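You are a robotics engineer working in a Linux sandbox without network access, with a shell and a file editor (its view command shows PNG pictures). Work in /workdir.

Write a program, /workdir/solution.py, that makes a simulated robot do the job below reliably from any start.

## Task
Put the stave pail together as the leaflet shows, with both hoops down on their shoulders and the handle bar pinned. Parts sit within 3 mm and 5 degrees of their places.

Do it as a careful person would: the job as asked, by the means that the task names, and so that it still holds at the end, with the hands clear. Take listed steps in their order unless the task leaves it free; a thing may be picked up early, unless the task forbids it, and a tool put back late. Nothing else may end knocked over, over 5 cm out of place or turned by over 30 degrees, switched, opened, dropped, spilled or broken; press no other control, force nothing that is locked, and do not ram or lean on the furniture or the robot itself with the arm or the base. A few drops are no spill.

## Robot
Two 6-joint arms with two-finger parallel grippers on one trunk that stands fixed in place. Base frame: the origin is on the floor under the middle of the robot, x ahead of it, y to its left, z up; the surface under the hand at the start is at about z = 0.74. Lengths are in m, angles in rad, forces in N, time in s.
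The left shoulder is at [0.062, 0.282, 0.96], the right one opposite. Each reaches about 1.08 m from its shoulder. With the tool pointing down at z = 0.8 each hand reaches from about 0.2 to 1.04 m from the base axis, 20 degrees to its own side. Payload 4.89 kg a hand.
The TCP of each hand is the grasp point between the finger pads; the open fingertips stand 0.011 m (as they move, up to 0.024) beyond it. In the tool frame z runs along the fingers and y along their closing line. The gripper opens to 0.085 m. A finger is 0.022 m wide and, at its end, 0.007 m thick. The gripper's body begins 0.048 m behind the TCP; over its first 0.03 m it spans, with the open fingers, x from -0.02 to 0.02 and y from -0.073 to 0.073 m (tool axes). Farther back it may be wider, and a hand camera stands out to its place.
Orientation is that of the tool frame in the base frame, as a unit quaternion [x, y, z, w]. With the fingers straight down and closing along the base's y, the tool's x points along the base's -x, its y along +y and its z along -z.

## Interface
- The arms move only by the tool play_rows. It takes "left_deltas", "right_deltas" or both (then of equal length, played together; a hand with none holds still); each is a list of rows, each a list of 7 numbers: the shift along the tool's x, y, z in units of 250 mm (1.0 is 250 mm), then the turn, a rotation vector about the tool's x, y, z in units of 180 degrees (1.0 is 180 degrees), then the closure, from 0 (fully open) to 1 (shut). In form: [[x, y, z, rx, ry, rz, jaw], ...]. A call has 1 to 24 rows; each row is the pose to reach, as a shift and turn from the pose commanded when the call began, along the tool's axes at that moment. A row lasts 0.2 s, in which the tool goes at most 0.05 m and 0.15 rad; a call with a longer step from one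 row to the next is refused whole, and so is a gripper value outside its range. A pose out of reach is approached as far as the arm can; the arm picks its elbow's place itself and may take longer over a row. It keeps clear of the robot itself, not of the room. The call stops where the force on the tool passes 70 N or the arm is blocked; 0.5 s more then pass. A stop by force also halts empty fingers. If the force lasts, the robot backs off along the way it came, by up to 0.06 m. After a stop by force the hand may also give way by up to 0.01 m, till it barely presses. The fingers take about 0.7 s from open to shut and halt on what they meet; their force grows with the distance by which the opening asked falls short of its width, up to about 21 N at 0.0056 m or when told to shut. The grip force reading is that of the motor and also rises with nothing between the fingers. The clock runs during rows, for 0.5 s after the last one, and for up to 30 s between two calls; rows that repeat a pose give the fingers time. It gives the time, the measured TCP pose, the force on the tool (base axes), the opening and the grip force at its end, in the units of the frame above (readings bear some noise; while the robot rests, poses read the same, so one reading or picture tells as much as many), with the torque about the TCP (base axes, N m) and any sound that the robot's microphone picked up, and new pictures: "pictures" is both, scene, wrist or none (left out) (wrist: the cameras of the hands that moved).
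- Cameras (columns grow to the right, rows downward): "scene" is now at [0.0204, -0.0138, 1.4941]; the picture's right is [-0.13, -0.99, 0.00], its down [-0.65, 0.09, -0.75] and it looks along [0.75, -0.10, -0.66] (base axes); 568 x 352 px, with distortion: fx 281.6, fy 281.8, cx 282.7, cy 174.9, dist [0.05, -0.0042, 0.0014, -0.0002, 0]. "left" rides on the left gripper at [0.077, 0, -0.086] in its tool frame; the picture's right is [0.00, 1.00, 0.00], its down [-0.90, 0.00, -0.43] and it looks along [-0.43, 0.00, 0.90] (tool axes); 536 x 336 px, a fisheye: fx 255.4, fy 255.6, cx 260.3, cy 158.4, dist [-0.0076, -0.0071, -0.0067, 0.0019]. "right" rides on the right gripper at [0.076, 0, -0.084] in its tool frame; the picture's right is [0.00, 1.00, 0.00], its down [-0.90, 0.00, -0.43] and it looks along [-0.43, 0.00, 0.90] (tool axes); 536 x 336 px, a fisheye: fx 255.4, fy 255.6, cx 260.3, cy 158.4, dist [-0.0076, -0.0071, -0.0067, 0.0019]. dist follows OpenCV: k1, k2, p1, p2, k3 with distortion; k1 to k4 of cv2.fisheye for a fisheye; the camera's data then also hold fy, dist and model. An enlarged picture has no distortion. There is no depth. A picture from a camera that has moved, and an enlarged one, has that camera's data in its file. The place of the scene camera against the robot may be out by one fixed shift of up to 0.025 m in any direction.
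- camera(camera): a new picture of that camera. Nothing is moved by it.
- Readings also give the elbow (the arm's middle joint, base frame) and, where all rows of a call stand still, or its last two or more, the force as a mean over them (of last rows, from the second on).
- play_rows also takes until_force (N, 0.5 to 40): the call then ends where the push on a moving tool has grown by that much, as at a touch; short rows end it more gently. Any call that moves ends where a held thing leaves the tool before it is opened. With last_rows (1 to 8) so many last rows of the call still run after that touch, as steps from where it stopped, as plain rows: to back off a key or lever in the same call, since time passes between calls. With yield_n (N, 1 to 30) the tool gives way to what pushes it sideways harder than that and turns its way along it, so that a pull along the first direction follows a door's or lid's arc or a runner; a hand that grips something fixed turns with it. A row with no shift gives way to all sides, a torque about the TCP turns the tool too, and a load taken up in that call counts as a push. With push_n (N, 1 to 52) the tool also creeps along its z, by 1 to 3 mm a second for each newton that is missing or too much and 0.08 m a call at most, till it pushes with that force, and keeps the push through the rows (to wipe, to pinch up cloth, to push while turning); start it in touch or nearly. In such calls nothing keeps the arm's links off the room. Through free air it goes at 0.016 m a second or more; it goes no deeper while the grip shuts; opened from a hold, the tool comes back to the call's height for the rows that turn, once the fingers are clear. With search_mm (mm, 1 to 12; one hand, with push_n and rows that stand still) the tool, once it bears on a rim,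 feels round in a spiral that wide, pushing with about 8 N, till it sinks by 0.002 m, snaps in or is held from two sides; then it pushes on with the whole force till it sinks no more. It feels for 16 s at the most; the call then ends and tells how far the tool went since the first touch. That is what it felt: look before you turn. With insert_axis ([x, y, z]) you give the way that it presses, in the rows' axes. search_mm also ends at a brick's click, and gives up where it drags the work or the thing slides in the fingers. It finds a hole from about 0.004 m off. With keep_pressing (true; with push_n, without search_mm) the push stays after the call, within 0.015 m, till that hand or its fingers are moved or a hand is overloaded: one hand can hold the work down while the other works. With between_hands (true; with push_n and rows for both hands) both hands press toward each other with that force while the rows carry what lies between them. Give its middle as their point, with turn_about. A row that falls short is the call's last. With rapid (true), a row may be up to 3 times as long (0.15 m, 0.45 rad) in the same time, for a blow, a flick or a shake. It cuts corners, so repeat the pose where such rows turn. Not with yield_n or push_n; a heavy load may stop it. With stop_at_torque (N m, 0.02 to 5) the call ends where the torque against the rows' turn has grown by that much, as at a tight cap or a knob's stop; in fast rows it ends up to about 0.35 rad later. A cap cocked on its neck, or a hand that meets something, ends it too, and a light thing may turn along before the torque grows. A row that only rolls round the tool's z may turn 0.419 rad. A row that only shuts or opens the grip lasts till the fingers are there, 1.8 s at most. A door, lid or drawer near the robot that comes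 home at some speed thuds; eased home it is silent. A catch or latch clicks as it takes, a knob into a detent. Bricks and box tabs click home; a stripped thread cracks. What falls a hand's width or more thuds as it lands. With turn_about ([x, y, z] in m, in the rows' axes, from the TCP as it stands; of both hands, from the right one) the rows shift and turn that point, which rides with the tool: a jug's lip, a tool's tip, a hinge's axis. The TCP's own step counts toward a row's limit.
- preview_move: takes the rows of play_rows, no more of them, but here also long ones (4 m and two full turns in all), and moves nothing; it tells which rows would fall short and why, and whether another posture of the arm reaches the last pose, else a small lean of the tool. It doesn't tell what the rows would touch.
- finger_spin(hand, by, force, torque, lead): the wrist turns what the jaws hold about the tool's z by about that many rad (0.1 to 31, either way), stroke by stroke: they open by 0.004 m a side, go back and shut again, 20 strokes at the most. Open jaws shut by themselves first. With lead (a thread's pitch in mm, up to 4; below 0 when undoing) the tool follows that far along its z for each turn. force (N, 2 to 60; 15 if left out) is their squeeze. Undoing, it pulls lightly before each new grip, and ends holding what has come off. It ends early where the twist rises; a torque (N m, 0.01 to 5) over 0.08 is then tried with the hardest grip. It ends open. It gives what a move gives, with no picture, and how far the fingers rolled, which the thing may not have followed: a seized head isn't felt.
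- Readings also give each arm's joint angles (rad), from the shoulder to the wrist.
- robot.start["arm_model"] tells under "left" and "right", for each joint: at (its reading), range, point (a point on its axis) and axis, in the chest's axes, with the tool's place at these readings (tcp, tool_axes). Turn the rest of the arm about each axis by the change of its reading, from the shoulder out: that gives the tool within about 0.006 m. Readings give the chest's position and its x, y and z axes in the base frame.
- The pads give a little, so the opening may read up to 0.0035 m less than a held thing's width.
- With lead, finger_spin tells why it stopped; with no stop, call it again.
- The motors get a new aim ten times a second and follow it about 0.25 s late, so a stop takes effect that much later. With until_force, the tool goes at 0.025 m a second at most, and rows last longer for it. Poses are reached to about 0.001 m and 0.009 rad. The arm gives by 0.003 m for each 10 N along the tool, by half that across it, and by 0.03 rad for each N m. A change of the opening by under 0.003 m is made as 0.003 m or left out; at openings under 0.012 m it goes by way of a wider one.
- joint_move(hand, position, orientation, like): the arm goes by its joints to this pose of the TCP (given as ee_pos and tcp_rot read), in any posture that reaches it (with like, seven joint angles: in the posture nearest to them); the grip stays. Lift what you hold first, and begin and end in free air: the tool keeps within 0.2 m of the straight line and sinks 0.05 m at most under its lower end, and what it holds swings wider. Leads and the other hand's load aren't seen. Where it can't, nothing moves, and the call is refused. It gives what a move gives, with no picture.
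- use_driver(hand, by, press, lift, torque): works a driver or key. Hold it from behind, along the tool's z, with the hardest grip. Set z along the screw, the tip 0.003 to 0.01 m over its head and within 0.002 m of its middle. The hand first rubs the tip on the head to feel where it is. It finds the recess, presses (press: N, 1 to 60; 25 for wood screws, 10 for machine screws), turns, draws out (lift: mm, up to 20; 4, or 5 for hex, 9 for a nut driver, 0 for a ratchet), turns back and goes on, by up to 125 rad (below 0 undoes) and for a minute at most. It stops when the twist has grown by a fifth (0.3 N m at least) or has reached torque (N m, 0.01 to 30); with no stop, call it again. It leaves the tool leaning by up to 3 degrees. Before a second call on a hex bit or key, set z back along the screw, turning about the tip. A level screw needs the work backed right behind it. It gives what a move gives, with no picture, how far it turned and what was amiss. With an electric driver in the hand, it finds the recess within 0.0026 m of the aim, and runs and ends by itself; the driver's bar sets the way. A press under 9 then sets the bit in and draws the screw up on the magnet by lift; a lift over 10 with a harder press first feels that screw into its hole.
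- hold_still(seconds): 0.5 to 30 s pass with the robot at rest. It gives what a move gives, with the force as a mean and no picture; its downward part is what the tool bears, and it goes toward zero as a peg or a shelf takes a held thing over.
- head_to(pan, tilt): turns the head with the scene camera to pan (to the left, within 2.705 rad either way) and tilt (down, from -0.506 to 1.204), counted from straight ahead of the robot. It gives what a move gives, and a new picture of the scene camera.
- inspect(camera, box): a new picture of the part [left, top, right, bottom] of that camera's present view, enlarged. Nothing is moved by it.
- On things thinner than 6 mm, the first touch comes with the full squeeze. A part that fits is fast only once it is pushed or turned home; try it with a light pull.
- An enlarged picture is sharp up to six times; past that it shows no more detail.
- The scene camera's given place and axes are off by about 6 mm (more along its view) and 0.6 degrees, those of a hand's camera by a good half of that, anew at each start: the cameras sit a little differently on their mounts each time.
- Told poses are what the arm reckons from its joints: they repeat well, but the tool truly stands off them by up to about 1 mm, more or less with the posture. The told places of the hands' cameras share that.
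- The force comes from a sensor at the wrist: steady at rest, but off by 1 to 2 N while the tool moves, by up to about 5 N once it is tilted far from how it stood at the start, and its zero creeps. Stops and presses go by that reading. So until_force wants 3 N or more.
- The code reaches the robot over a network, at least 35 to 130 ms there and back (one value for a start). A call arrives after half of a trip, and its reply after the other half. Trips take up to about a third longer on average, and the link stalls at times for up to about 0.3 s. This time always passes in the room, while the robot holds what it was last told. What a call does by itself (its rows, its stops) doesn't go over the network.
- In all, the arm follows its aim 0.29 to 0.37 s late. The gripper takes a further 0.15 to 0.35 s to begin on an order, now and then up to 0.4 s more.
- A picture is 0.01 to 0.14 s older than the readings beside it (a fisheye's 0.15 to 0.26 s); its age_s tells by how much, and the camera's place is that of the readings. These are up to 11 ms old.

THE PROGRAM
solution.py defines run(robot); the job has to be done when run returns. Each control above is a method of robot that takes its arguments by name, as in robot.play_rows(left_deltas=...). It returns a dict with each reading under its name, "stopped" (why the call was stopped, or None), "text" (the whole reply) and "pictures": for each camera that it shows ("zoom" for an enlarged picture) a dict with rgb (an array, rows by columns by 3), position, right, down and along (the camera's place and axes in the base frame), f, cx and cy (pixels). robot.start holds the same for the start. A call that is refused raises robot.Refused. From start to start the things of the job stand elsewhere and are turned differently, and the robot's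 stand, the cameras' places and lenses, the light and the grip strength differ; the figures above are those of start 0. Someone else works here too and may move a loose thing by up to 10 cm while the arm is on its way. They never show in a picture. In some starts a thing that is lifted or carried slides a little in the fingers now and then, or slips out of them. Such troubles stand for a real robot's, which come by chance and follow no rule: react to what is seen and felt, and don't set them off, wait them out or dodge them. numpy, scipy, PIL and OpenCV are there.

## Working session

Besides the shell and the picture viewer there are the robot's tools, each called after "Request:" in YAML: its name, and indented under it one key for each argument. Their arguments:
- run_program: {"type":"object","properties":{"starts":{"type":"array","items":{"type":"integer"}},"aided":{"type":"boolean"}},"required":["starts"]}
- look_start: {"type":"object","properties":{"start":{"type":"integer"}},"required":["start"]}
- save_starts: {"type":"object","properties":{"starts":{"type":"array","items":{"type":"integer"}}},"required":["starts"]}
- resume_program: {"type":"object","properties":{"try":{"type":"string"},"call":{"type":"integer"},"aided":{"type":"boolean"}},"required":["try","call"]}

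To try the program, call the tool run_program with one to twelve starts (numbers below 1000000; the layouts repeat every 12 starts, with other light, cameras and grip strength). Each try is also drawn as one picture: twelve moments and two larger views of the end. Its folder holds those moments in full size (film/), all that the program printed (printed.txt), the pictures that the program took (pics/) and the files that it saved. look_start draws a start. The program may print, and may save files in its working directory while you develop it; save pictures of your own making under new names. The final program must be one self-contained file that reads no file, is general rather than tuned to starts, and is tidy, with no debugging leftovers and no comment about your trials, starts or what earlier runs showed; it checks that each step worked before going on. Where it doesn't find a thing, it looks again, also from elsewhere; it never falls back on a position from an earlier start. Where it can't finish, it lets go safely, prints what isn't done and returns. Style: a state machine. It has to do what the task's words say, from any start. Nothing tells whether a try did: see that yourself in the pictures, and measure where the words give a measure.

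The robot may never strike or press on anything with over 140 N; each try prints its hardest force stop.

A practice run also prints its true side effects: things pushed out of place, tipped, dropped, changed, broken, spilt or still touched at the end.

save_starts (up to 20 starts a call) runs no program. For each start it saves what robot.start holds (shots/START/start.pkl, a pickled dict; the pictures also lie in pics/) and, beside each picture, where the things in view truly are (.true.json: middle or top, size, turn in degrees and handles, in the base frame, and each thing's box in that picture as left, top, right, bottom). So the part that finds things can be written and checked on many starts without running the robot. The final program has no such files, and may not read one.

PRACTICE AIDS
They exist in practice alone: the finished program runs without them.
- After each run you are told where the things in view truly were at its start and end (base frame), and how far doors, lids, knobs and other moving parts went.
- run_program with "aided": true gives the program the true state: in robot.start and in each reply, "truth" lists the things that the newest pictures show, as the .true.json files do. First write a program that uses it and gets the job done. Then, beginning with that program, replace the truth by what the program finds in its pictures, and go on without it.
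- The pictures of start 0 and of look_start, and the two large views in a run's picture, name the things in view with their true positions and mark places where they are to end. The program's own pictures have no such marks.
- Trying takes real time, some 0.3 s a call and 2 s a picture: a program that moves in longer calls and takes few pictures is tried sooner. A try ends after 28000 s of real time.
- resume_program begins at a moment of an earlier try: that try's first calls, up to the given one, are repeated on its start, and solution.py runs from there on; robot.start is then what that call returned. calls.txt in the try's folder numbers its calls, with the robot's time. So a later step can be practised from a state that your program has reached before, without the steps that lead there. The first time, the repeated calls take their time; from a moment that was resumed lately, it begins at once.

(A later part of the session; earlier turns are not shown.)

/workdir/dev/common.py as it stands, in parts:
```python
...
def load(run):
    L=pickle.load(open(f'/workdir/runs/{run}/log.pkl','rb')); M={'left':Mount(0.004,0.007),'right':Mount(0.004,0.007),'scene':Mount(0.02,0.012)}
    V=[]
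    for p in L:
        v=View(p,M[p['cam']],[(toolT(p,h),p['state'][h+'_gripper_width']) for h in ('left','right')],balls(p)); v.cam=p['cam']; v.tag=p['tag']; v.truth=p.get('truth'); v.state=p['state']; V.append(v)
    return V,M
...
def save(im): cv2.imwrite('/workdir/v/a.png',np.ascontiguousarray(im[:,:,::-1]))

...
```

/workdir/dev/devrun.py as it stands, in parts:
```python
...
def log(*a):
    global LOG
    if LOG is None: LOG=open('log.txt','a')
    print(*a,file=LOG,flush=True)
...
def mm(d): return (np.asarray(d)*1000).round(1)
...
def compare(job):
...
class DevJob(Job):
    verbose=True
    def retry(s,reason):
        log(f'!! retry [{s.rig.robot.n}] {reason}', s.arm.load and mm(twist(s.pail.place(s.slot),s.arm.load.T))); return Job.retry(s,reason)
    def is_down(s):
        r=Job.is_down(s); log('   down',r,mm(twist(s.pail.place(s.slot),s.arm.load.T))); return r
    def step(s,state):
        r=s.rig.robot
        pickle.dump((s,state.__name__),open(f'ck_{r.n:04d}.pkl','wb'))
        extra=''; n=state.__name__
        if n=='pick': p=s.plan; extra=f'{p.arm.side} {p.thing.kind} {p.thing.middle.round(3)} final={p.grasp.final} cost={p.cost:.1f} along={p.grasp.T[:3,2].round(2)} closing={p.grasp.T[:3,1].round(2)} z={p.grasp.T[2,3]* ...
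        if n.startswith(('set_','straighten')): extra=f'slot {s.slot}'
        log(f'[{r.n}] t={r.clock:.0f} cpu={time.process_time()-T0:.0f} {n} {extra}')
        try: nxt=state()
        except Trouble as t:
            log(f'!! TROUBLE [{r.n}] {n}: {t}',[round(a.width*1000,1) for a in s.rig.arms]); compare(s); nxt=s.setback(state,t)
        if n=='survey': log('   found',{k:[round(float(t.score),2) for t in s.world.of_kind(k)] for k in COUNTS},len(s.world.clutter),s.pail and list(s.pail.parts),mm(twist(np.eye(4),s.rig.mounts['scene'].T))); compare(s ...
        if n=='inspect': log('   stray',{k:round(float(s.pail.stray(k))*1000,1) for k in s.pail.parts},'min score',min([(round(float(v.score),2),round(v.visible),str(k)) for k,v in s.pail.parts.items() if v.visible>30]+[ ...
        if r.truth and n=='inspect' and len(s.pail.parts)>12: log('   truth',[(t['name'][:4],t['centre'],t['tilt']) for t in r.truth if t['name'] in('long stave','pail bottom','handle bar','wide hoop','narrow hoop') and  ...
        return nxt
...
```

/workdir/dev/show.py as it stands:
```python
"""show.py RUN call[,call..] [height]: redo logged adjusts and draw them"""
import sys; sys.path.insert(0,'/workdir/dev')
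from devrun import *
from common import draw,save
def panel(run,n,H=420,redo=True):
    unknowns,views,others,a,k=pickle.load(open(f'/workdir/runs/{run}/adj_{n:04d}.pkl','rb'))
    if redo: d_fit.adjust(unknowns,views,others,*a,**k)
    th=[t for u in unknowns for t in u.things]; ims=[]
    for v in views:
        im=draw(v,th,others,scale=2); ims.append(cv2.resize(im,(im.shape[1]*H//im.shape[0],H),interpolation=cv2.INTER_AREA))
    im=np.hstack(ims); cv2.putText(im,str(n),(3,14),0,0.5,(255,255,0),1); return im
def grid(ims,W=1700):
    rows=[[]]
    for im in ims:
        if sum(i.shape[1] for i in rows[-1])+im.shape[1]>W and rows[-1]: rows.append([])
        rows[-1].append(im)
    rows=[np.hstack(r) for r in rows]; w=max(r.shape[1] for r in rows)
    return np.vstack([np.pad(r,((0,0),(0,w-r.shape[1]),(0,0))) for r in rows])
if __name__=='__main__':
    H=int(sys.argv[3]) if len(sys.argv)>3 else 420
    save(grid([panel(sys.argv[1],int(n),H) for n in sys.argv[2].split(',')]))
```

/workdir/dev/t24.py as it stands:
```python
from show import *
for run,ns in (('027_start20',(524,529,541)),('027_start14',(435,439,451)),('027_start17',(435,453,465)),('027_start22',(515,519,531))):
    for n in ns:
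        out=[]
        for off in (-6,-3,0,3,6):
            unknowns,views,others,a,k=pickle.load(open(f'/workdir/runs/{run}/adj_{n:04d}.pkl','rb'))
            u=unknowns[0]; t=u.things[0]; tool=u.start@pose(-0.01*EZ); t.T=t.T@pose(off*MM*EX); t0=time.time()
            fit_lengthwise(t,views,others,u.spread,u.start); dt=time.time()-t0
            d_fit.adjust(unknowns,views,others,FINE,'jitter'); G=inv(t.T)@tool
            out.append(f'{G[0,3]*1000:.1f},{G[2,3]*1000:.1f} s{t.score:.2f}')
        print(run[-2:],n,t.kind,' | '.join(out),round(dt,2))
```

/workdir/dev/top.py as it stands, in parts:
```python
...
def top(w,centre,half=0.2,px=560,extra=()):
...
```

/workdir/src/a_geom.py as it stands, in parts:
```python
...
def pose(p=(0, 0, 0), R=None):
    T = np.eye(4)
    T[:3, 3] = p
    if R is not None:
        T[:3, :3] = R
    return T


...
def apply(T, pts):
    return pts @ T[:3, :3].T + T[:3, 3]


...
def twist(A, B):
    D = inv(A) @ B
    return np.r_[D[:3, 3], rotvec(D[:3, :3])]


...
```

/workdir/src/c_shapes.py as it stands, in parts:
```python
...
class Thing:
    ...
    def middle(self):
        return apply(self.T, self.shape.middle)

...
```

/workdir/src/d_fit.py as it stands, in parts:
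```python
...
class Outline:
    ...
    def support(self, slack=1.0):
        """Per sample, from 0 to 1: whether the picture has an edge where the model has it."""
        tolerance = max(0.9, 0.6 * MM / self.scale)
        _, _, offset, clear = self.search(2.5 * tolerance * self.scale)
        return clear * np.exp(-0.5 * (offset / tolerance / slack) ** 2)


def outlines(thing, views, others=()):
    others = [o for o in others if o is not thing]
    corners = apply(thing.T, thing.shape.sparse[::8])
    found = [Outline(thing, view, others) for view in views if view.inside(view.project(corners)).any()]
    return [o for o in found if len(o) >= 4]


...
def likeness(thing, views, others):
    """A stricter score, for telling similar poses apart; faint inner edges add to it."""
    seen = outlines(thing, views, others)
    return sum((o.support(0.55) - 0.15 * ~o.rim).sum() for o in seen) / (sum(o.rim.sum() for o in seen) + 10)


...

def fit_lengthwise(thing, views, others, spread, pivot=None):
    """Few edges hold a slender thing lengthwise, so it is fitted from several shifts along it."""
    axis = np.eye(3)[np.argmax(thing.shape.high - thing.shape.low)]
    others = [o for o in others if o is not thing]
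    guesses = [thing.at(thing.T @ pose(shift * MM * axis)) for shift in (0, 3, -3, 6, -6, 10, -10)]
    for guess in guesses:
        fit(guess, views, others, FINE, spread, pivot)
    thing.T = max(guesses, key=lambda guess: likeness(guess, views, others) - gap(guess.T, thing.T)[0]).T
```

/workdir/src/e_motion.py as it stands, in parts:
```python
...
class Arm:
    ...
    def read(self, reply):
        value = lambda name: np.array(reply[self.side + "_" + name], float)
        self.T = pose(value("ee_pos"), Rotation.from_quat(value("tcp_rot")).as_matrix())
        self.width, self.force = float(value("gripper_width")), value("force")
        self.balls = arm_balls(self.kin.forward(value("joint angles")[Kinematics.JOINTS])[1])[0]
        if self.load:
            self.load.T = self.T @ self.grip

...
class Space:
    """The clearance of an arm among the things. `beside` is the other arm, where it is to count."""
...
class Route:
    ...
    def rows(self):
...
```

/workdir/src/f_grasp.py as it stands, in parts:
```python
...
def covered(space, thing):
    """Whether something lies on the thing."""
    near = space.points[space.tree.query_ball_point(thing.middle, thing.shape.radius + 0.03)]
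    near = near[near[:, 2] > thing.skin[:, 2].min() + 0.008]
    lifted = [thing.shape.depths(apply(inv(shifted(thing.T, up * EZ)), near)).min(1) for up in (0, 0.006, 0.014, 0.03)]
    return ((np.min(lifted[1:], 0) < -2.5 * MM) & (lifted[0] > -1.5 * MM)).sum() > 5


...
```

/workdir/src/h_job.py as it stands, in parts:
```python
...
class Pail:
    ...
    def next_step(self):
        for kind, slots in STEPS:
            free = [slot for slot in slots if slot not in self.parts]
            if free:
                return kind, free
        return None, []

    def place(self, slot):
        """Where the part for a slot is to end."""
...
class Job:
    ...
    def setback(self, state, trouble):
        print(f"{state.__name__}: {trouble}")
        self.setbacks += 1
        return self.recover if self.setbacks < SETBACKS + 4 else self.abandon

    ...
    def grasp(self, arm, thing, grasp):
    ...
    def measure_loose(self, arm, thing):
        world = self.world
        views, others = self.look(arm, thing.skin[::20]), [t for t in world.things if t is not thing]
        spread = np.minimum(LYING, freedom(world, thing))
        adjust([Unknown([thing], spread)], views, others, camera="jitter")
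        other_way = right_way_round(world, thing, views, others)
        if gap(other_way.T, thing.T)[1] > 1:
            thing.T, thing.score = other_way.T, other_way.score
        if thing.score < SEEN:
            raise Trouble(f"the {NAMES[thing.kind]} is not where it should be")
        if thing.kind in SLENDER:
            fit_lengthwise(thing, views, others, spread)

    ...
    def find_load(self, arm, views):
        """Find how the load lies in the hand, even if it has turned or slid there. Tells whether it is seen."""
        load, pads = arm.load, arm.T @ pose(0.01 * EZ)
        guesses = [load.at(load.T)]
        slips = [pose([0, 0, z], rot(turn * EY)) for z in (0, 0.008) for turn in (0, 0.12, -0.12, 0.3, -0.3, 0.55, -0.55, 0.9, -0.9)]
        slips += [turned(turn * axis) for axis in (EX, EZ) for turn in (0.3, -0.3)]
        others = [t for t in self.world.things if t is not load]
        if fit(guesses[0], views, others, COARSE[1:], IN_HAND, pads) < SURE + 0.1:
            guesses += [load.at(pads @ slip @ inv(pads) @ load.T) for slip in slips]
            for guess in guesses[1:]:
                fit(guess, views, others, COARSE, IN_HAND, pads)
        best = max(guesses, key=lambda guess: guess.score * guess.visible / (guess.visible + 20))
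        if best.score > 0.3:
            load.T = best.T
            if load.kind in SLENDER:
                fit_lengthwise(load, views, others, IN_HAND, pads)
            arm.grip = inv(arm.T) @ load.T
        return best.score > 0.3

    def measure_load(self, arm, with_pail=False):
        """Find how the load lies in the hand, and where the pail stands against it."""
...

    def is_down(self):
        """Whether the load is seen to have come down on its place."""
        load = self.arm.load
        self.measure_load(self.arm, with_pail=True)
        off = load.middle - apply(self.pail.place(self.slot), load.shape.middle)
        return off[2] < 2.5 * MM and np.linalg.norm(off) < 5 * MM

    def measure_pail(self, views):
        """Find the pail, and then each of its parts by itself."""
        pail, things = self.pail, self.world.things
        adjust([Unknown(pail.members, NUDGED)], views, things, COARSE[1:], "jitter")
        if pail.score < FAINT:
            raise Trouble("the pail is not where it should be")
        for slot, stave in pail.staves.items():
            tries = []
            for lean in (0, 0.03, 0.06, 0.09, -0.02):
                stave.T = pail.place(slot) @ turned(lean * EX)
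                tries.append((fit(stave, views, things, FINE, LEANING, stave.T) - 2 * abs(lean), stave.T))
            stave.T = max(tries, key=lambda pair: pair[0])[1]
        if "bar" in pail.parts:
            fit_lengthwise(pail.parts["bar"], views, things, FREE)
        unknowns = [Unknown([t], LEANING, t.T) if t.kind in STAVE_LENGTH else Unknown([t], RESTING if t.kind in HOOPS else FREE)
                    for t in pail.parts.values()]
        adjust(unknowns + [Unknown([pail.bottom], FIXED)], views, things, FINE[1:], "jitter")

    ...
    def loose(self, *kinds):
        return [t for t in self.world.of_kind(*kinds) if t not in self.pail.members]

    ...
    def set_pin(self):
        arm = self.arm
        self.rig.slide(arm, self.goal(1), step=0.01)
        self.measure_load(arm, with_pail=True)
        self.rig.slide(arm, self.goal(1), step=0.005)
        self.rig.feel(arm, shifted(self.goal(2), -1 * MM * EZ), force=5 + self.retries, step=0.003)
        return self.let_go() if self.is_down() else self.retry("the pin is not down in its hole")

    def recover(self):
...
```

View /workdir/v/a.png

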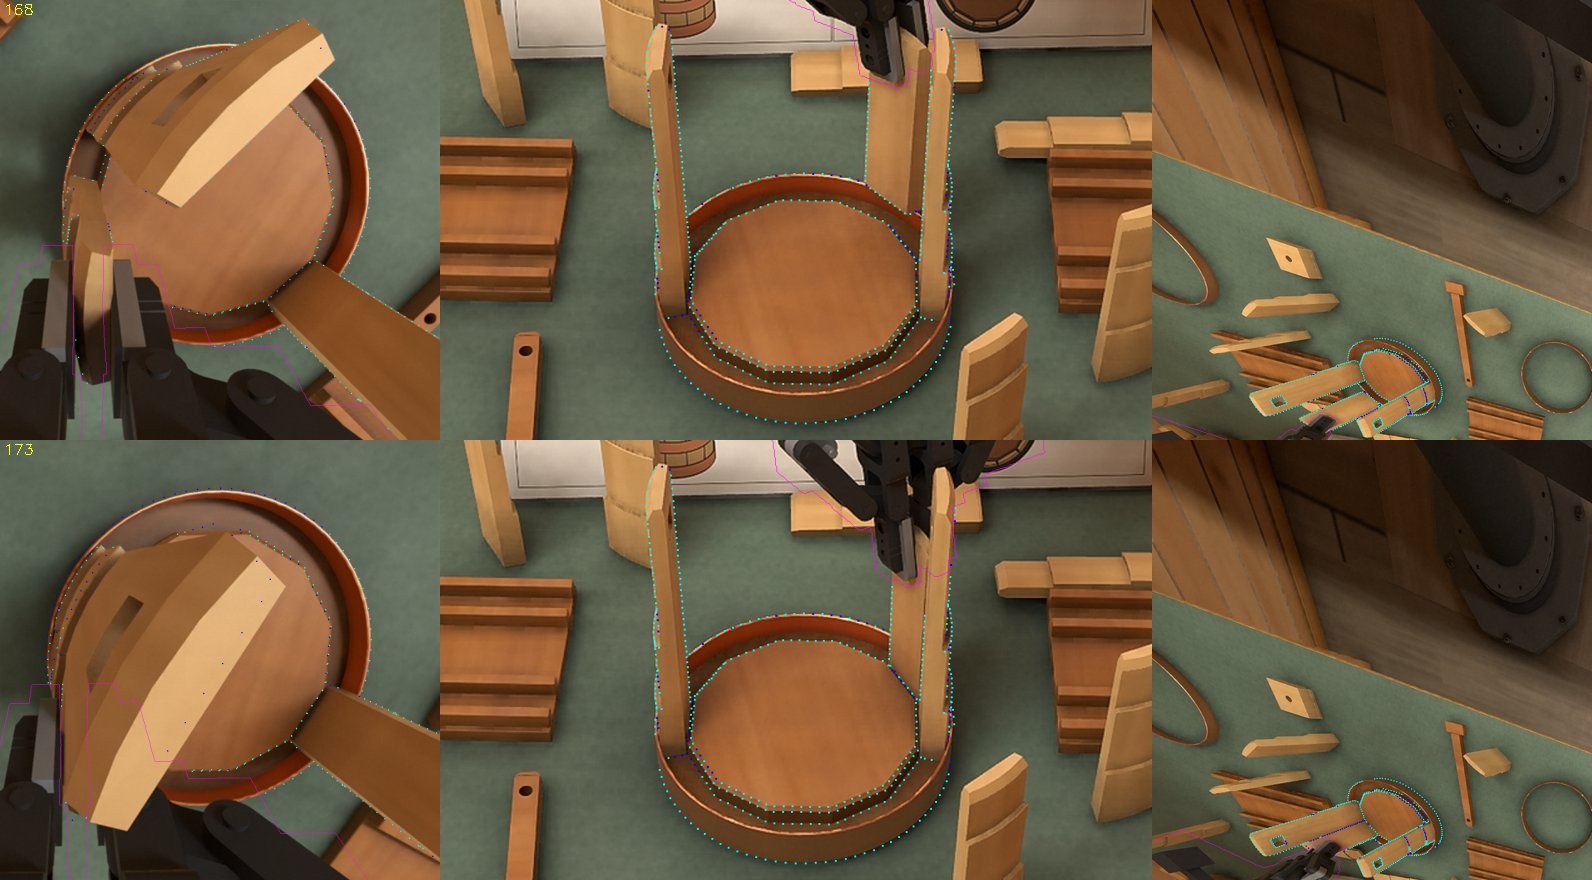

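```bash
cd /workdir/dev; cat top.py; cat > t26.py <<'E'
from show import *
from top import top
ims=[]
for run in ('030_start24','030_start25','030_start30'):
    L=open(f'/workdir/runs/{run}/log.txt').read().split('\n')
    n=[int(l.split('[')[1].split(']')[0]) for l in L if 'can be reached' in l][0]
    job,name=pickle.load(open(f'/workdir/runs/{run}/ck_{n:04d}.pkl','rb'))
    print(run,n,name,'clearings',job.clearings,job.pail.next_step(),len(job.world.clutter),[(t.middle.round(3),t.T[:3,2].round(2),t.T[:3,1].round(2),len(t.misses),covered(Space(job.world,[t]),t)) for t in job.loose('short')])
    ims.append(top(job.world,job.pail.bottom.middle+[0.08,0,0],0.33,600))
save(grid(ims,1900))
E
OMP_NUM_THREADS=1 python t26.py
```

```text
from dry import *
def top(w,centre,half=0.2,px=560,extra=()):
    im=np.full((px,px,3),(100,122,106),np.uint8); f=lambda p:np.round((centre[[1,0]]+half-p[...,[1,0]])/(2*half)*px).astype(np.int32)
    pieces=[(apply(t.T,p),t) for t in w.things for p in t.shape.pieces]
    for P,t in sorted(pieces,key=lambda a:a[0][:,2].max() if a[1].kind!='leaflet' else 0):
        col={'short':(235,200,130),'long':(255,235,160),'pin':(220,40,40),'leaflet':(250,250,250)}.get(t.kind,(170,110,60)); h=cv2.convexHull(f(P)); cv2.fillConvexPoly(im,h,col); cv2.polylines(im,[h],True,(60,40,20))
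    for p in f(w.clutter): cv2.circle(im,tuple(map(int,p)),1,(0,0,255))
    for P in extra: cv2.polylines(im,[cv2.convexHull(f(P))],True,(0,0,0))
    for t in w.of_kind('short','long'): cv2.putText(im,f'{(t.skin[:,2].max()-0.74)*1000:.0f}',tuple(map(int,f(t.middle))),0,0.4,(0,0,160),1)
    return im
def stuck(i):
    j=make(i); K,P=pickle.load(open(f'/tmp/stuck{i}.pkl','rb'))
    for t,(k,T) in zip(j.world.things,K): t.T=T
    j.pail.parts={k:j.world.things[n] for k,n in P.items()}; return j
if __name__=='__main__':
    ims=[]
    for i in map(int,sys.argv[1].split(',')):
        j=stuck(i); kind,free=j.pail.next_step(); L=[t for t in j.world.of_kind(kind) if t not in j.pail.members]
        print(i,kind,free,j.pail.bottom.T[:2,3].round(2),[(t.middle.round(3).tolist(),round(t.T[2,1],2),covered(Space(j.world,[t]),t)) for t in L])
        im=top(j.world,(L[0].middle+j.pail.bottom.middle)/2 if i==1 else L[0].middle,0.32 if i==1 else 0.16); cv2.putText(im,str(i),(3,14),0,0.5,(255,255,0),1); ims.append(im)
    sheet(ims,'/workdir/v/a.png',3)
030_start24 1053 survey clearings 2 ('short', [3]) 1877 [(array([ 0.858, -0.024,  0.751]), array([-0.05,  1.  , -0.01]), array([0.18, 0.02, 0.98]), 0, np.False_)]
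030_start25 909 survey clearings 17 ('short', [7, 9]) 2373 [(array([0.846, 0.5  , 0.8  ]), array([ 0., -0.,  1.]), array([0.09, 1.  , 0.  ]), 7, np.False_), (array([ 0.967, -0.105,  0.8  ]), array([-0.,  0.,  1.]), array([-0.79,  0.62, -0.  ]), 0, np.False_), (array([0.696, 0.44 , 0.8  ]), array([0., 0., 1.]), array([-0.09, -1.  ,  0.  ]), 6, np.False_), (array([0.957, 0.424, 0.8  ]), array([-0.,  0.,  1.]), array([-1.  , -0.05, -0.  ]), 0, np.False_), (array([0.785, 0.41 , 0.8  ]), array([-0., -0.,  1.]), array([0.09, 1.  , 0.  ]), 4, np.False_), (array([ 0.91 , -0.224,  0.762]), array([ 0.03,  1.  , -0.07]), array([-0.66, -0.03, -0.75]), 0, np.True_), (array([0.734, 0.543, 0.746]), array([ 0.31,  0.95, -0.05]), array([-0.04, -0.04, -1.  ]), 0, np.False_)]
030_start30 1191 survey clearings 3 ('short', [3]) 1893 [(array([0.928, 0.027, 0.745]), array([-0.08,  0.99, -0.07]), array([-0.15, -0.08, -0.99]), 0, np.False_)]
```

View /workdir/v/a.png

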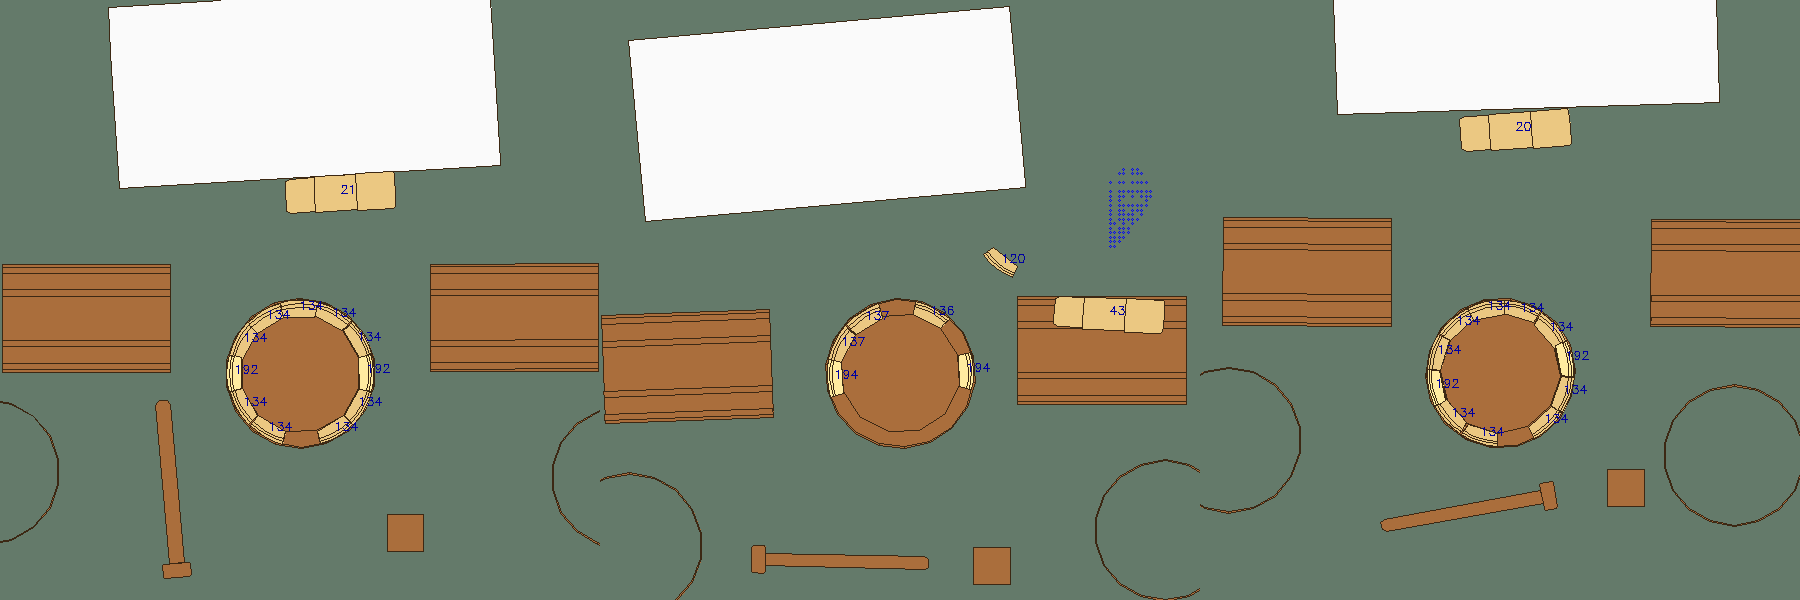

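```bash
cd /workdir; cat > dev/ed.py <<'E'
def sub(f,a,b):
    f='/workdir/'+f; s=open(f).read(); assert s.count(a)==1,(f,a[:60],s.count(a)); open(f,'w').write(s.replace(a,b))
def between(f,a,b,new):
    f='/workdir/'+f; s=open(f).read(); i=s.index(a); j=s.index(b,i) if b else len(s); open(f,'w').write(s[:i]+new+s[j:])
A,B,C,D,E,F,G,H=['src/'+n+'.py' for n in 'a_geom b_camera c_shapes d_fit e_motion f_grasp g_find h_job'.split()]
E
cd dev; python - <<'E'
from ed import *
between(D,'def fit_lengthwise',None,'''def fit_lengthwise(thing, views, others, spread, pivot=None):
    """Few edges hold a slender thing lengthwise, so it is fitted from several shifts along it."""
    start, axis = thing.T, np.eye(3)[np.argmax(thing.shape.high - thing.shape.low)]
    others = [o for o in others if o is not thing]

    def merit(guess):
        fit(guess, views, others, FINE, spread, pivot)
        borne_out = sum(o.support(0.55) @ (o.weight * np.where(np.abs(o.edges[:, 3:6] @ axis) < 0.8, 1.0, 0.3))
                        for o in outlines(guess, views, others))
        return borne_out - 0.8 * abs(twist(start, guess.T)[:3] @ axis) / MM

    thing.T = max((thing.at(start @ pose(shift * MM * axis)) for shift in (0, 3, -3, 6, -6, 10, -10)), key=merit).T
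''')
between(H,'    def is_down(','    def measure_pail','''    def is_down(self):
        load = self.arm.load
        off = load.middle - apply(self.pail.place(self.slot), load.shape.middle)
        return off[2] < 2.5 * MM and np.linalg.norm(off) < 5 * MM

''')
sub(H,'''step=0.003)
''','''step=0.003)
        self.measure_load(arm, with_pail=True)
''')
sub('dev/devrun.py',"s.arm.load and mm(twist(s.pail.place(s.slot),s.arm.load.T)))","s.arm.load and mm(twist(s.pail.place(s.slot)@s.way[0 if 'shifted' in reason else -1],s.arm.load.T)))")
sub('dev/devrun.py',"compare(s); nxt=s.setback(state,t)","compare(s); nxt=s.setback(state,t); s.ntr=getattr(s,'ntr',0)+1\n            if s.ntr>=s.most: log('GIVE UP'); return None")
sub('dev/devrun.py',"    verbose=True\n","    verbose=True; most=4\n")
E
OMP_NUM_THREADS=1 python t24.py | cut -c1-130
cd ..; grep -v "^   adj\|stray\|down\|^\[.*\(carry\|choose\|inspect\|set_stave\)\|retry\|   stop" runs/030_start30/log.txt | cut -c1-250 | awk '!(/OFF/ && $0==p){print} /OFF/{p=$0}' | head -75
```

```text
20 524 bar -106.2,20.3 s0.87 | -106.2,20.3 s0.87 | -106.2,20.3 s0.87 | -106.2,20.3 s0.87 | -106.2,20.3 s0.87 0.11
20 529 bar -104.8,21.5 s0.81 | -104.8,21.5 s0.81 | -104.8,21.5 s0.81 | -104.8,21.5 s0.81 | -105.5,19.3 s0.80 0.14
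20 541 bar -104.5,20.6 s0.83 | -104.5,20.6 s0.83 | -104.5,20.6 s0.83 | -104.2,21.3 s0.83 | -104.5,20.0 s0.84 0.15
14 435 bar -102.0,21.7 s0.89 | -102.0,21.7 s0.89 | -102.0,21.7 s0.89 | -102.0,21.7 s0.89 | -102.0,21.7 s0.89 0.14
14 439 bar -101.7,20.9 s0.86 | -101.7,20.9 s0.86 | -101.7,20.9 s0.86 | -101.7,20.9 s0.86 | -101.7,20.9 s0.86 0.16
14 451 bar -95.7,21.3 s0.71 | -95.7,21.3 s0.71 | -95.7,21.3 s0.71 | -103.2,20.5 s0.82 | -109.0,21.9 s0.74 0.15
17 435 bar -0.2,19.5 s0.86 | -0.2,19.5 s0.86 | -0.2,19.5 s0.86 | -0.2,19.5 s0.86 | -0.2,19.5 s0.86 0.11
17 453 bar -103.7,20.0 s0.84 | -103.7,20.0 s0.84 | -103.7,20.0 s0.84 | -103.7,20.0 s0.84 | -103.7,20.0 s0.84 0.22
17 465 bar -103.9,20.1 s0.84 | -103.9,20.1 s0.84 | -103.9,20.1 s0.84 | -103.9,20.1 s0.84 | -103.9,20.1 s0.84 0.22
22 515 bar -103.0,20.4 s0.88 | -103.0,20.4 s0.88 | -103.0,20.4 s0.88 | -103.0,20.4 s0.88 | -103.0,20.4 s0.88 0.18
22 519 bar -101.3,21.9 s0.87 | -101.3,21.9 s0.87 | -101.3,21.9 s0.87 | -101.3,21.9 s0.87 | -101.3,21.9 s0.87 0.24
22 531 bar -101.4,21.2 s0.83 | -101.4,21.2 s0.83 | -101.4,21.2 s0.83 | -101.4,21.2 s0.83 | -101.4,21.2 s0.83 0.22
[0] t=0 cpu=0 survey 
   found {'bottom': [0.73], 'wide': [0.75], 'narrow': [0.57], 'short': [0.86, 0.83, 0.82, 0.8, 0.86, 0.73, 0.79, 0.74, 0.77, 0.45], 'long': [0.88, 0.88], 'bar': [0.82], 'pin': [0.83], 'rack': [0.7, 0.69], 'block': [0.8], 'leaflet': [0.31]} 1923 [] [-
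   OFF [('short', [0.812, 0.032, 0.747], 93, 8)]
[65] t=120 cpu=48 clear_site 
[65] t=120 cpu=54 pick right pin [ 0.628 -0.081  0.747] final=True cost=0.2 along=[-0.91 -0.   -0.42] closing=[-0. -1. -0.] z=50 open=34 park=True
[77] t=142 cpu=55 park 
[85] t=160 cpu=56 clear_site 
[85] t=160 cpu=61 pick right long [ 0.616 -0.342  0.753] final=False cost=6.0 along=[ 0.    0.97 -0.26] closing=[-1. -0. -0.] z=76 open=60 park=False
[96] t=184 cpu=63 hand_over 
[123] t=217 cpu=66 pick left long [0.798 0.142 0.757] final=False cost=9.2 along=[ 0.5  -0.87  0.  ] closing=[-0.87 -0.5  -0.  ] z=8 open=59 park=False
!! TROUBLE [132] pick: the fingers did not close on the long stave [59.2, 51.2]
   OFF [('long', [0.794, 0.148, 0.759], 90, 7), ('short', [0.812, 0.032, 0.747], 93, 8)]
[132] t=230 cpu=67 recover 
[133] t=233 cpu=67 survey 
   found {'bottom': [0.74], 'wide': [0.74], 'narrow': [0.58], 'short': [0.86, 0.81, 0.81, 0.82, 0.86, 0.71, 0.78, 0.68, 0.72, 0.66], 'long': [0.74, 0.9], 'bar': [0.78], 'pin': [0.83], 'rack': [0.72, 0.71], 'block': [0.84], 'leaflet': [0.29]} 1904 [0]
[198] t=358 cpu=110 clear_site 
[198] t=358 cpu=115 pick left long [0.795 0.148 0.759] final=False cost=7.0 along=[1. 0. 0.] closing=[-0. -1. -0.] z=20 open=36 park=False
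[210] t=378 cpu=116 hand_over 
[238] t=413 cpu=121 pick right short [ 0.701 -0.091  0.8  ] final=True cost=0.4 along=[ 0.26  0.   -0.97] closing=[-0. -1. -0.] z=119 open=30 park=False
[282] t=455 cpu=128 pick right short [ 0.708 -0.372  0.8  ] final=True cost=0.4 along=[-0.26  0.   -0.97] closing=[0. 1. 0.] z=119 open=30 park=False
   OFF [('short', [0.685, 0.111, 0.814], 0, 13)]
[335] t=522 cpu=139 recover 
[339] t=527 cpu=139 park 
[346] t=545 cpu=140 survey 
   found {'bottom': [0.67], 'wide': [0.74], 'narrow': [0.63], 'short': [0.85, 0.82, 0.8, 0.73, 0.81, 0.66, 0.79, 0.63, 0.77, 0.55], 'long': [0.76, 0.71], 'bar': [0.81], 'pin': [0.84], 'rack': [0.7, 0.73], 'block': [0.82], 'leaflet': [0.27]} 1893 [0, 
[411] t=665 cpu=175 clear_site 
[411] t=665 cpu=180 pick right short [ 0.626 -0.394  0.8  ] final=True cost=0.4 along=[-0.26  0.   -0.97] closing=[0. 1. 0.] z=119 open=30 park=False
[436] t=701 cpu=182 pick left short [0.857 0.053 0.8  ] final=True cost=1.1 along=[ 0.  0. -1.] closing=[0. 1. 0.] z=117 open=30 park=False
[462] t=734 cpu=187 pick right short [ 0.823 -0.368  0.8  ] final=True cost=1.1 along=[ 0.  0. -1.] closing=[-0. -1. -0.] z=117 open=30 park=False
[486] t=765 cpu=191 pick left short [0.878 0.295 0.8  ] final=True cost=1.7 along=[ 0.  0. -1.] closing=[0. 1. 0.] z=117 open=30 park=False
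!! TROUBLE [507] set_stave: the short stave is not seen in the hand [10.2, 19.2]
   OFF [('short', [0.732, 0.058, 0.814], 0, 6)]
[507] t=793 cpu=194 recover 
[511] t=798 cpu=194 park 
[517] t=811 cpu=195 survey 
   found {'bottom': [0.66], 'wide': [0.73], 'narrow': [0.63], 'short': [0.82, 0.78, 0.87, 0.73, 0.79, 0.63, 0.69, 0.52, 0.45, 0.35], 'long': [0.75, 0.74], 'bar': [0.79], 'pin': [0.84], 'rack': [0.69, 0.72], 'block': [0.8], 'leaflet': [0.26]} 1909 [0,
[582] t=931 cpu=228 clear_site 
[582] t=931 cpu=232 pick left short [0.716 0.475 0.8  ] final=True cost=1.7 along=[ 0.  0. -1.] closing=[0. 1. 0.] z=117 open=30 park=False
!! TROUBLE [606] carry: the short stave can't be fitted as it is held [10.2, 85.1]
[606] t=964 cpu=234 recover 
[609] t=964 cpu=235 park 
[615] t=978 cpu=235 survey 
   found {'bottom': [0.66], 'wide': [0.73], 'narrow': [0.64], 'short': [0.83, 0.78, 0.85, 0.72, 0.55, 0.63, 0.32, 0.56, 0.53, 0.39], 'long': [0.75, 0.75], 'bar': [0.78], 'pin': [0.84], 'rack': [0.7, 0.73], 'block': [0.81], 'leaflet': [0.26]} 1887 [0,
   OFF [('short', [0.783, 0.056, 0.755], 90, 3)]
[680] t=1094 cpu=265 clear_site 
[680] t=1094 cpu=269 pick left short [0.821 0.442 0.8  ] final=True cost=1.7 along=[ 0.  0. -1.] closing=[0. 1. 0.] z=117 open=30 park=False
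   OFF [('short', [0.682, 0.112, 0.814], 0, 3), ('short', [0.783, 0.056, 0.755], 90, 3)]
[733] t=1152 cpu=276 pick right short [ 0.885 -0.063  0.8  ] final=True cost=0.4 along=[ 0.26  0.   -0.97] closing=[0. 1. 0.] z=119 open=30 park=False
   SOUND 746 ['heard: thud']
!! TROUBLE [746] carry: stopped in row 5 (right hand): the held thing left the tool; the commanded pose is now the measured one [19.2, 0.0]
   OFF [('short', [0.682, 0.112, 0.814], 0, 3), ('short', [0.913, 0.02, 0.748], 90, 103), ('short', [0.783, 0.056, 0.755], 90, 3)]
[746] t=1172 cpu=277 recover 
[750] t=1176 cpu=278 survey 
   found {'bottom': [0.64], 'wide': [0.73], 'narrow': [0.64], 'short': [0.78, 0.6, 0.84, 0.81, 0.45, 0.63, 0.52, 0.0, 0.0, 0.48], 'long': [0.75, 0.77], 'bar': [0.79], 'pin': [0.84], 'rack': [0.7, 0.73], 'block': [0.81], 'leaflet': [0.26]} 1892 [0, 6,
   OFF [('short', [0.913, 0.02, 0.748], 90, 3), ('short', [0.783, 0.056, 0.755], 90, 3)]
[815] t=1300 cpu=310 clear_site 
[815] t=1300 cpu=314 pick left short [0.716 0.475 0.8  ] final=True cost=0.4 along=[ 0.26  0.   -0.97] closing=[0. 1. 0.] z=119 open=30 park=False
[840] t=1333 cpu=319 pick right short [ 0.761 -0.048  0.758] final=False cost=5.7 along=[-1.  0.  0.] closing=[-0. -1. -0.] z=20 open=36 park=False
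[852] t=1354 cpu=320 hand_over 
[883] t=1394 cpu=325 pick left short [0.782 0.057 0.758] final=False cost=7.1 along=[-0.32 -0.88  0.34] closing=[ 0.94 -0.34  0.  ] z=0 open=60 park=False
!! TROUBLE [892] pick: the fingers did not close on the short stave [60.5, 27.5]
   OFF [('short', [0.913, 0.02, 0.748], 90, 3), ('short', [0.79, 0.053, 0.758], 90, 8), ('short', [0.82, 0.032, 0.747], 94, 9)]
[892] t=1412 cpu=326 recover 
[893] t=1415 cpu=326 survey 
   found {'bottom': [0.71], 'wide': [0.75], 'narrow': [0.63], 'short': [0.53, 0.62, 0.82, 0.7, 0.56, 0.63, 0.73, 0.0, 0.4, 0.0], 'long': [0.72, 0.76], 'bar': [0.8], 'pin': [0.83], 'rack': [0.71, 0.75], 'block': [0.81], 'leaflet': [0.21]} 1920 [0, 6, 
[958] t=1533 cpu=356 clear_site 
[958] t=1533 cpu=358 pick right short [0.915 0.02  0.747] final=False cost=8.7 along=[0.32 0.88 0.34] closing=[-0.94  0.34 -0.  ] z=0 open=53 park=False
[963] t=1542 cpu=358 clear_site 
[963] t=1542 cpu=360 pick right short [0.912 0.019 0.748] final=False cost=11.9 along=[-0.16 -0.93  0.34] closing=[ 0.98 -0.17  0.  ] z=0 open=48 park=False
!! TROUBLE [972] pick: the fingers did not close on the short stave [85.1, 48.3]
   OFF [('short', [0.926, 0.027, 0.748], 90, 15)]
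[972] t=1556 cpu=361 recover 
[973] t=1559 cpu=361 survey 
   found {'bottom': [0.71], 'wide': [0.74], 'narrow': [0.64], 'short': [0.53, 0.63, 0.81, 0.69, 0.55, 0.63, 0.73, 0.0, 0.0, 0.47], 'long': [0.72, 0.8], 'bar': [0.78], 'pin': [0.84], 'rack': [0.72, 0.74], 'block': [0.83], 'leaflet': [0.22]} 1901 [0, 6
   OFF [('short', [0.926, 0.027, 0.748], 90, 3)]
```

```bash
cd /workdir/dev; python - <<'E'
from ed import *
between(D,'def fit_lengthwise',None,'''def fit_lengthwise(thing, views, others, spread, pivot=None):
    """Few edges hold the bar or the pin lengthwise, so it is fitted from several shifts along it."""
    start, axis = thing.T, np.eye(3)[np.argmax(thing.shape.high - thing.shape.low)]
    others = [o for o in others if o is not thing]
    guesses = [thing.at(start @ pose(shift * MM * axis)) for shift in (0, 3, -3, 6, -6, 10, -10)]
    for guess in guesses:
        fit(guess, views, others, FINE, spread, pivot)
    thing.T = max(guesses, key=lambda guess: likeness(guess, views, others) - 4 * gap(guess.T, start)[0]).T
''')
sub(H,"        if thing.kind in SLENDER:\n            fit_l","        if thing.kind in (\"bar\", \"pin\"):\n            fit_l")
sub(H,"if load.kind in SLENDER:","if load.kind in (\"bar\", \"pin\"):")
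sub('dev/devrun.py',"            snd=[","            if name=='play_rows':\n                h='left' if 'left_deltas' in k else 'right'; rows=k[h+'_deltas']\n                if len(rows)==2 and rows[0][6]==1 and abs(rows[0][0])+abs(rows[0][2])<1e-9: log('   closed',s.n,round(r[h+'_gripper_width']*1000,1),np.round(r[h+'_force'],1))\n            snd=[")
E
OMP_NUM_THREADS=1 python t24.py | cut -c1-130 | sed -n '2p;6p'; OMP_NUM_THREADS=1 python - <<'E'
from show import *
ims=[]
for n0,n1 in ((123,132),(883,892),(963,972)):
    job,_=pickle.load(open(f'/workdir/runs/030_start30/ck_{n0:04d}.pkl','rb')); p=job.plan
    n=[k for k in range(n0,n1) if os.path.exists(f'/workdir/runs/030_start30/adj_{k:04d}.pkl')][0]
    print(n,'width',p.grasp.width,'open',p.opening,'stave y',p.thing.T[:3,1].round(2),'z',p.thing.T[:3,2].round(2),'tool z',(p.thing.T@p.grasp.T)[:3,2].round(2),'y',(p.thing.T@p.grasp.T)[:3,1].round(2))
    ims.append(panel('030_start30',n,400))
save(grid(ims,1900))
E
grep -h "pick " ../runs/030*/log.txt ../runs/027*/log.txt | grep "final=False" | cut -c1-170 | awk '{$1="";$2="";$3="";print}' | sort | uniq | head -40
```

```text
20 529 bar -104.8,21.5 s0.81 | -104.8,21.5 s0.81 | -104.8,21.5 s0.81 | -104.8,21.5 s0.81 | -107.9,20.6 s0.70 0.19
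14 451 bar -102.4,21.1 s0.82 | -102.4,21.1 s0.82 | -102.4,21.1 s0.82 | -103.2,20.5 s0.82 | -109.0,21.9 s0.74 0.21
123 width 0.039104991113048396 open 0.0591049911130484 stave y [ 0.18 -0.67  0.73] z [-0.97 -0.25  0.  ] tool z [-0.06  0.23 -0.97] y [-0.25  0.94  0.23]
883 width 0.03975946582672457 open 0.059759465826724575 stave y [-0.64  0.06  0.77] z [-0.11 -0.99 -0.02] tool z [ 0.28 -0.36 -0.89] y [ 0.93 -0.11  0.34]
963 width 0.04040129281496274 open 0.04840129281496274 stave y [0.01 0.   1.  ] z [ 0.03  1.   -0.  ] tool z [ 0.16  0.33 -0.93] y [-0.99  0.02 -0.16]
   pick left long [ 0.581 -0.095 0.747] final=False cost=6.6 along=[0. 1. 0.] closing=[-1. -0. -0.] z=100 open=58 park=False
   pick left long [0.583 0.274 0.748] final=False cost=6.5 along=[-0. -0.97 -0.26] closing=[1. 0. 0.] z=136 open=58 park=False
   pick left long [0.775 0.509 0.746] final=False cost=6.6 along=[0. 0.97 0.26] closing=[-1. -0. -0.] z=64 open=60 park=False
   pick left long [0.795 0.148 0.759] final=False cost=7.0 along=[1. 0. 0.] closing=[-0. -1. -0.] z=20 open=36 park=False
   pick left long [0.798 0.142 0.757] final=False cost=9.2 along=[ 0.5 -0.87 0. ] closing=[-0.87 -0.5 -0. ] z=8 open=59 park=False
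   pick left long [0.803 0.349 0.75 ] final=False cost=6.4 along=[0. 0.97 0.26] closing=[-1. -0. -0.] z=64 open=60 park=False
   pick left long [0.892 0.397 0.746] final=False cost=8.6 along=[0. 1. 0.] closing=[-1. -0. -0.] z=100 open=58 park=False
   pick left short [0.776 0.051 0.748] final=False cost=6.3 along=[-0. -0.87 0.5 ] closing=[1. 0. 0.] z=-3 open=61 park=False
   pick left short [0.782 0.057 0.758] final=False cost=7.1 along=[-0.32 -0.88 0.34] closing=[ 0.94 -0.34 0. ] z=0 open=60 park=False
   pick left short [0.823 0.032 0.747] final=False cost=6.1 along=[0. 0.97 0.26] closing=[-1. -0. -0.] z=49 open=60 park=False
   pick right bar [0.485 0.059 0.747] final=False cost=5.0 along=[ 0. 0. -1.] closing=[-0. -1. -0.] z=20 open=34 park=False
   pick right long [ 0.616 -0.342 0.753] final=False cost=6.0 along=[ 0. 0.97 -0.26] closing=[-1. -0. -0.] z=76 open=60 park=False
   pick right long [ 0.742 -0.207 0.749] final=False cost=6.6 along=[-0. -0.97 -0.26] closing=[-1. -0. -0.] z=28 open=61 park=False
   pick right long [ 0.845 -0.19 0.745] final=False cost=6.9 along=[0. 0.97 0.26] closing=[1. 0. 0.] z=49 open=60 park=False
   pick right long [ 0.892 -0.195 0.754] final=False cost=6.2 along=[ 0. 0.97 -0.26] closing=[-1. -0. -0.] z=106 open=58 park=False
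   pick right long [0.764 0.195 0.762] final=False cost=6.0 along=[-0. -1. 0.] closing=[-1. -0. -0.] z=100 open=58 park=False
   pick right short [ 0.761 -0.048 0.758] final=False cost=5.7 along=[-1. 0. 0.] closing=[-0. -1. -0.] z=20 open=36 park=False
   pick right short [ 0.779 -0.002 0.749] final=False cost=5.7 along=[-0. -0.97 0.26] closing=[1. 0. 0.] z=49 open=60 park=False
   pick right short [ 0.796 -0.153 0.753] final=False cost=8.3 along=[-0. -1. 0.] closing=[1. 0. 0.] z=30 open=61 park=False
   pick right short [ 0.798 -0.153 0.748] final=False cost=8.5 along=[0.34 0.94 0. ] closing=[-0.94 0.34 -0. ] z=108 open=57 park=False
   pick right short [0.912 0.019 0.748] final=False cost=11.9 along=[-0.16 -0.93 0.34] closing=[ 0.98 -0.17 0. ] z=0 open=48 park=False
   pick right short [0.915 0.02 0.747] final=False cost=8.7 along=[0.32 0.88 0.34] closing=[-0.94 0.34 -0. ] z=0 open=53 park=False
```

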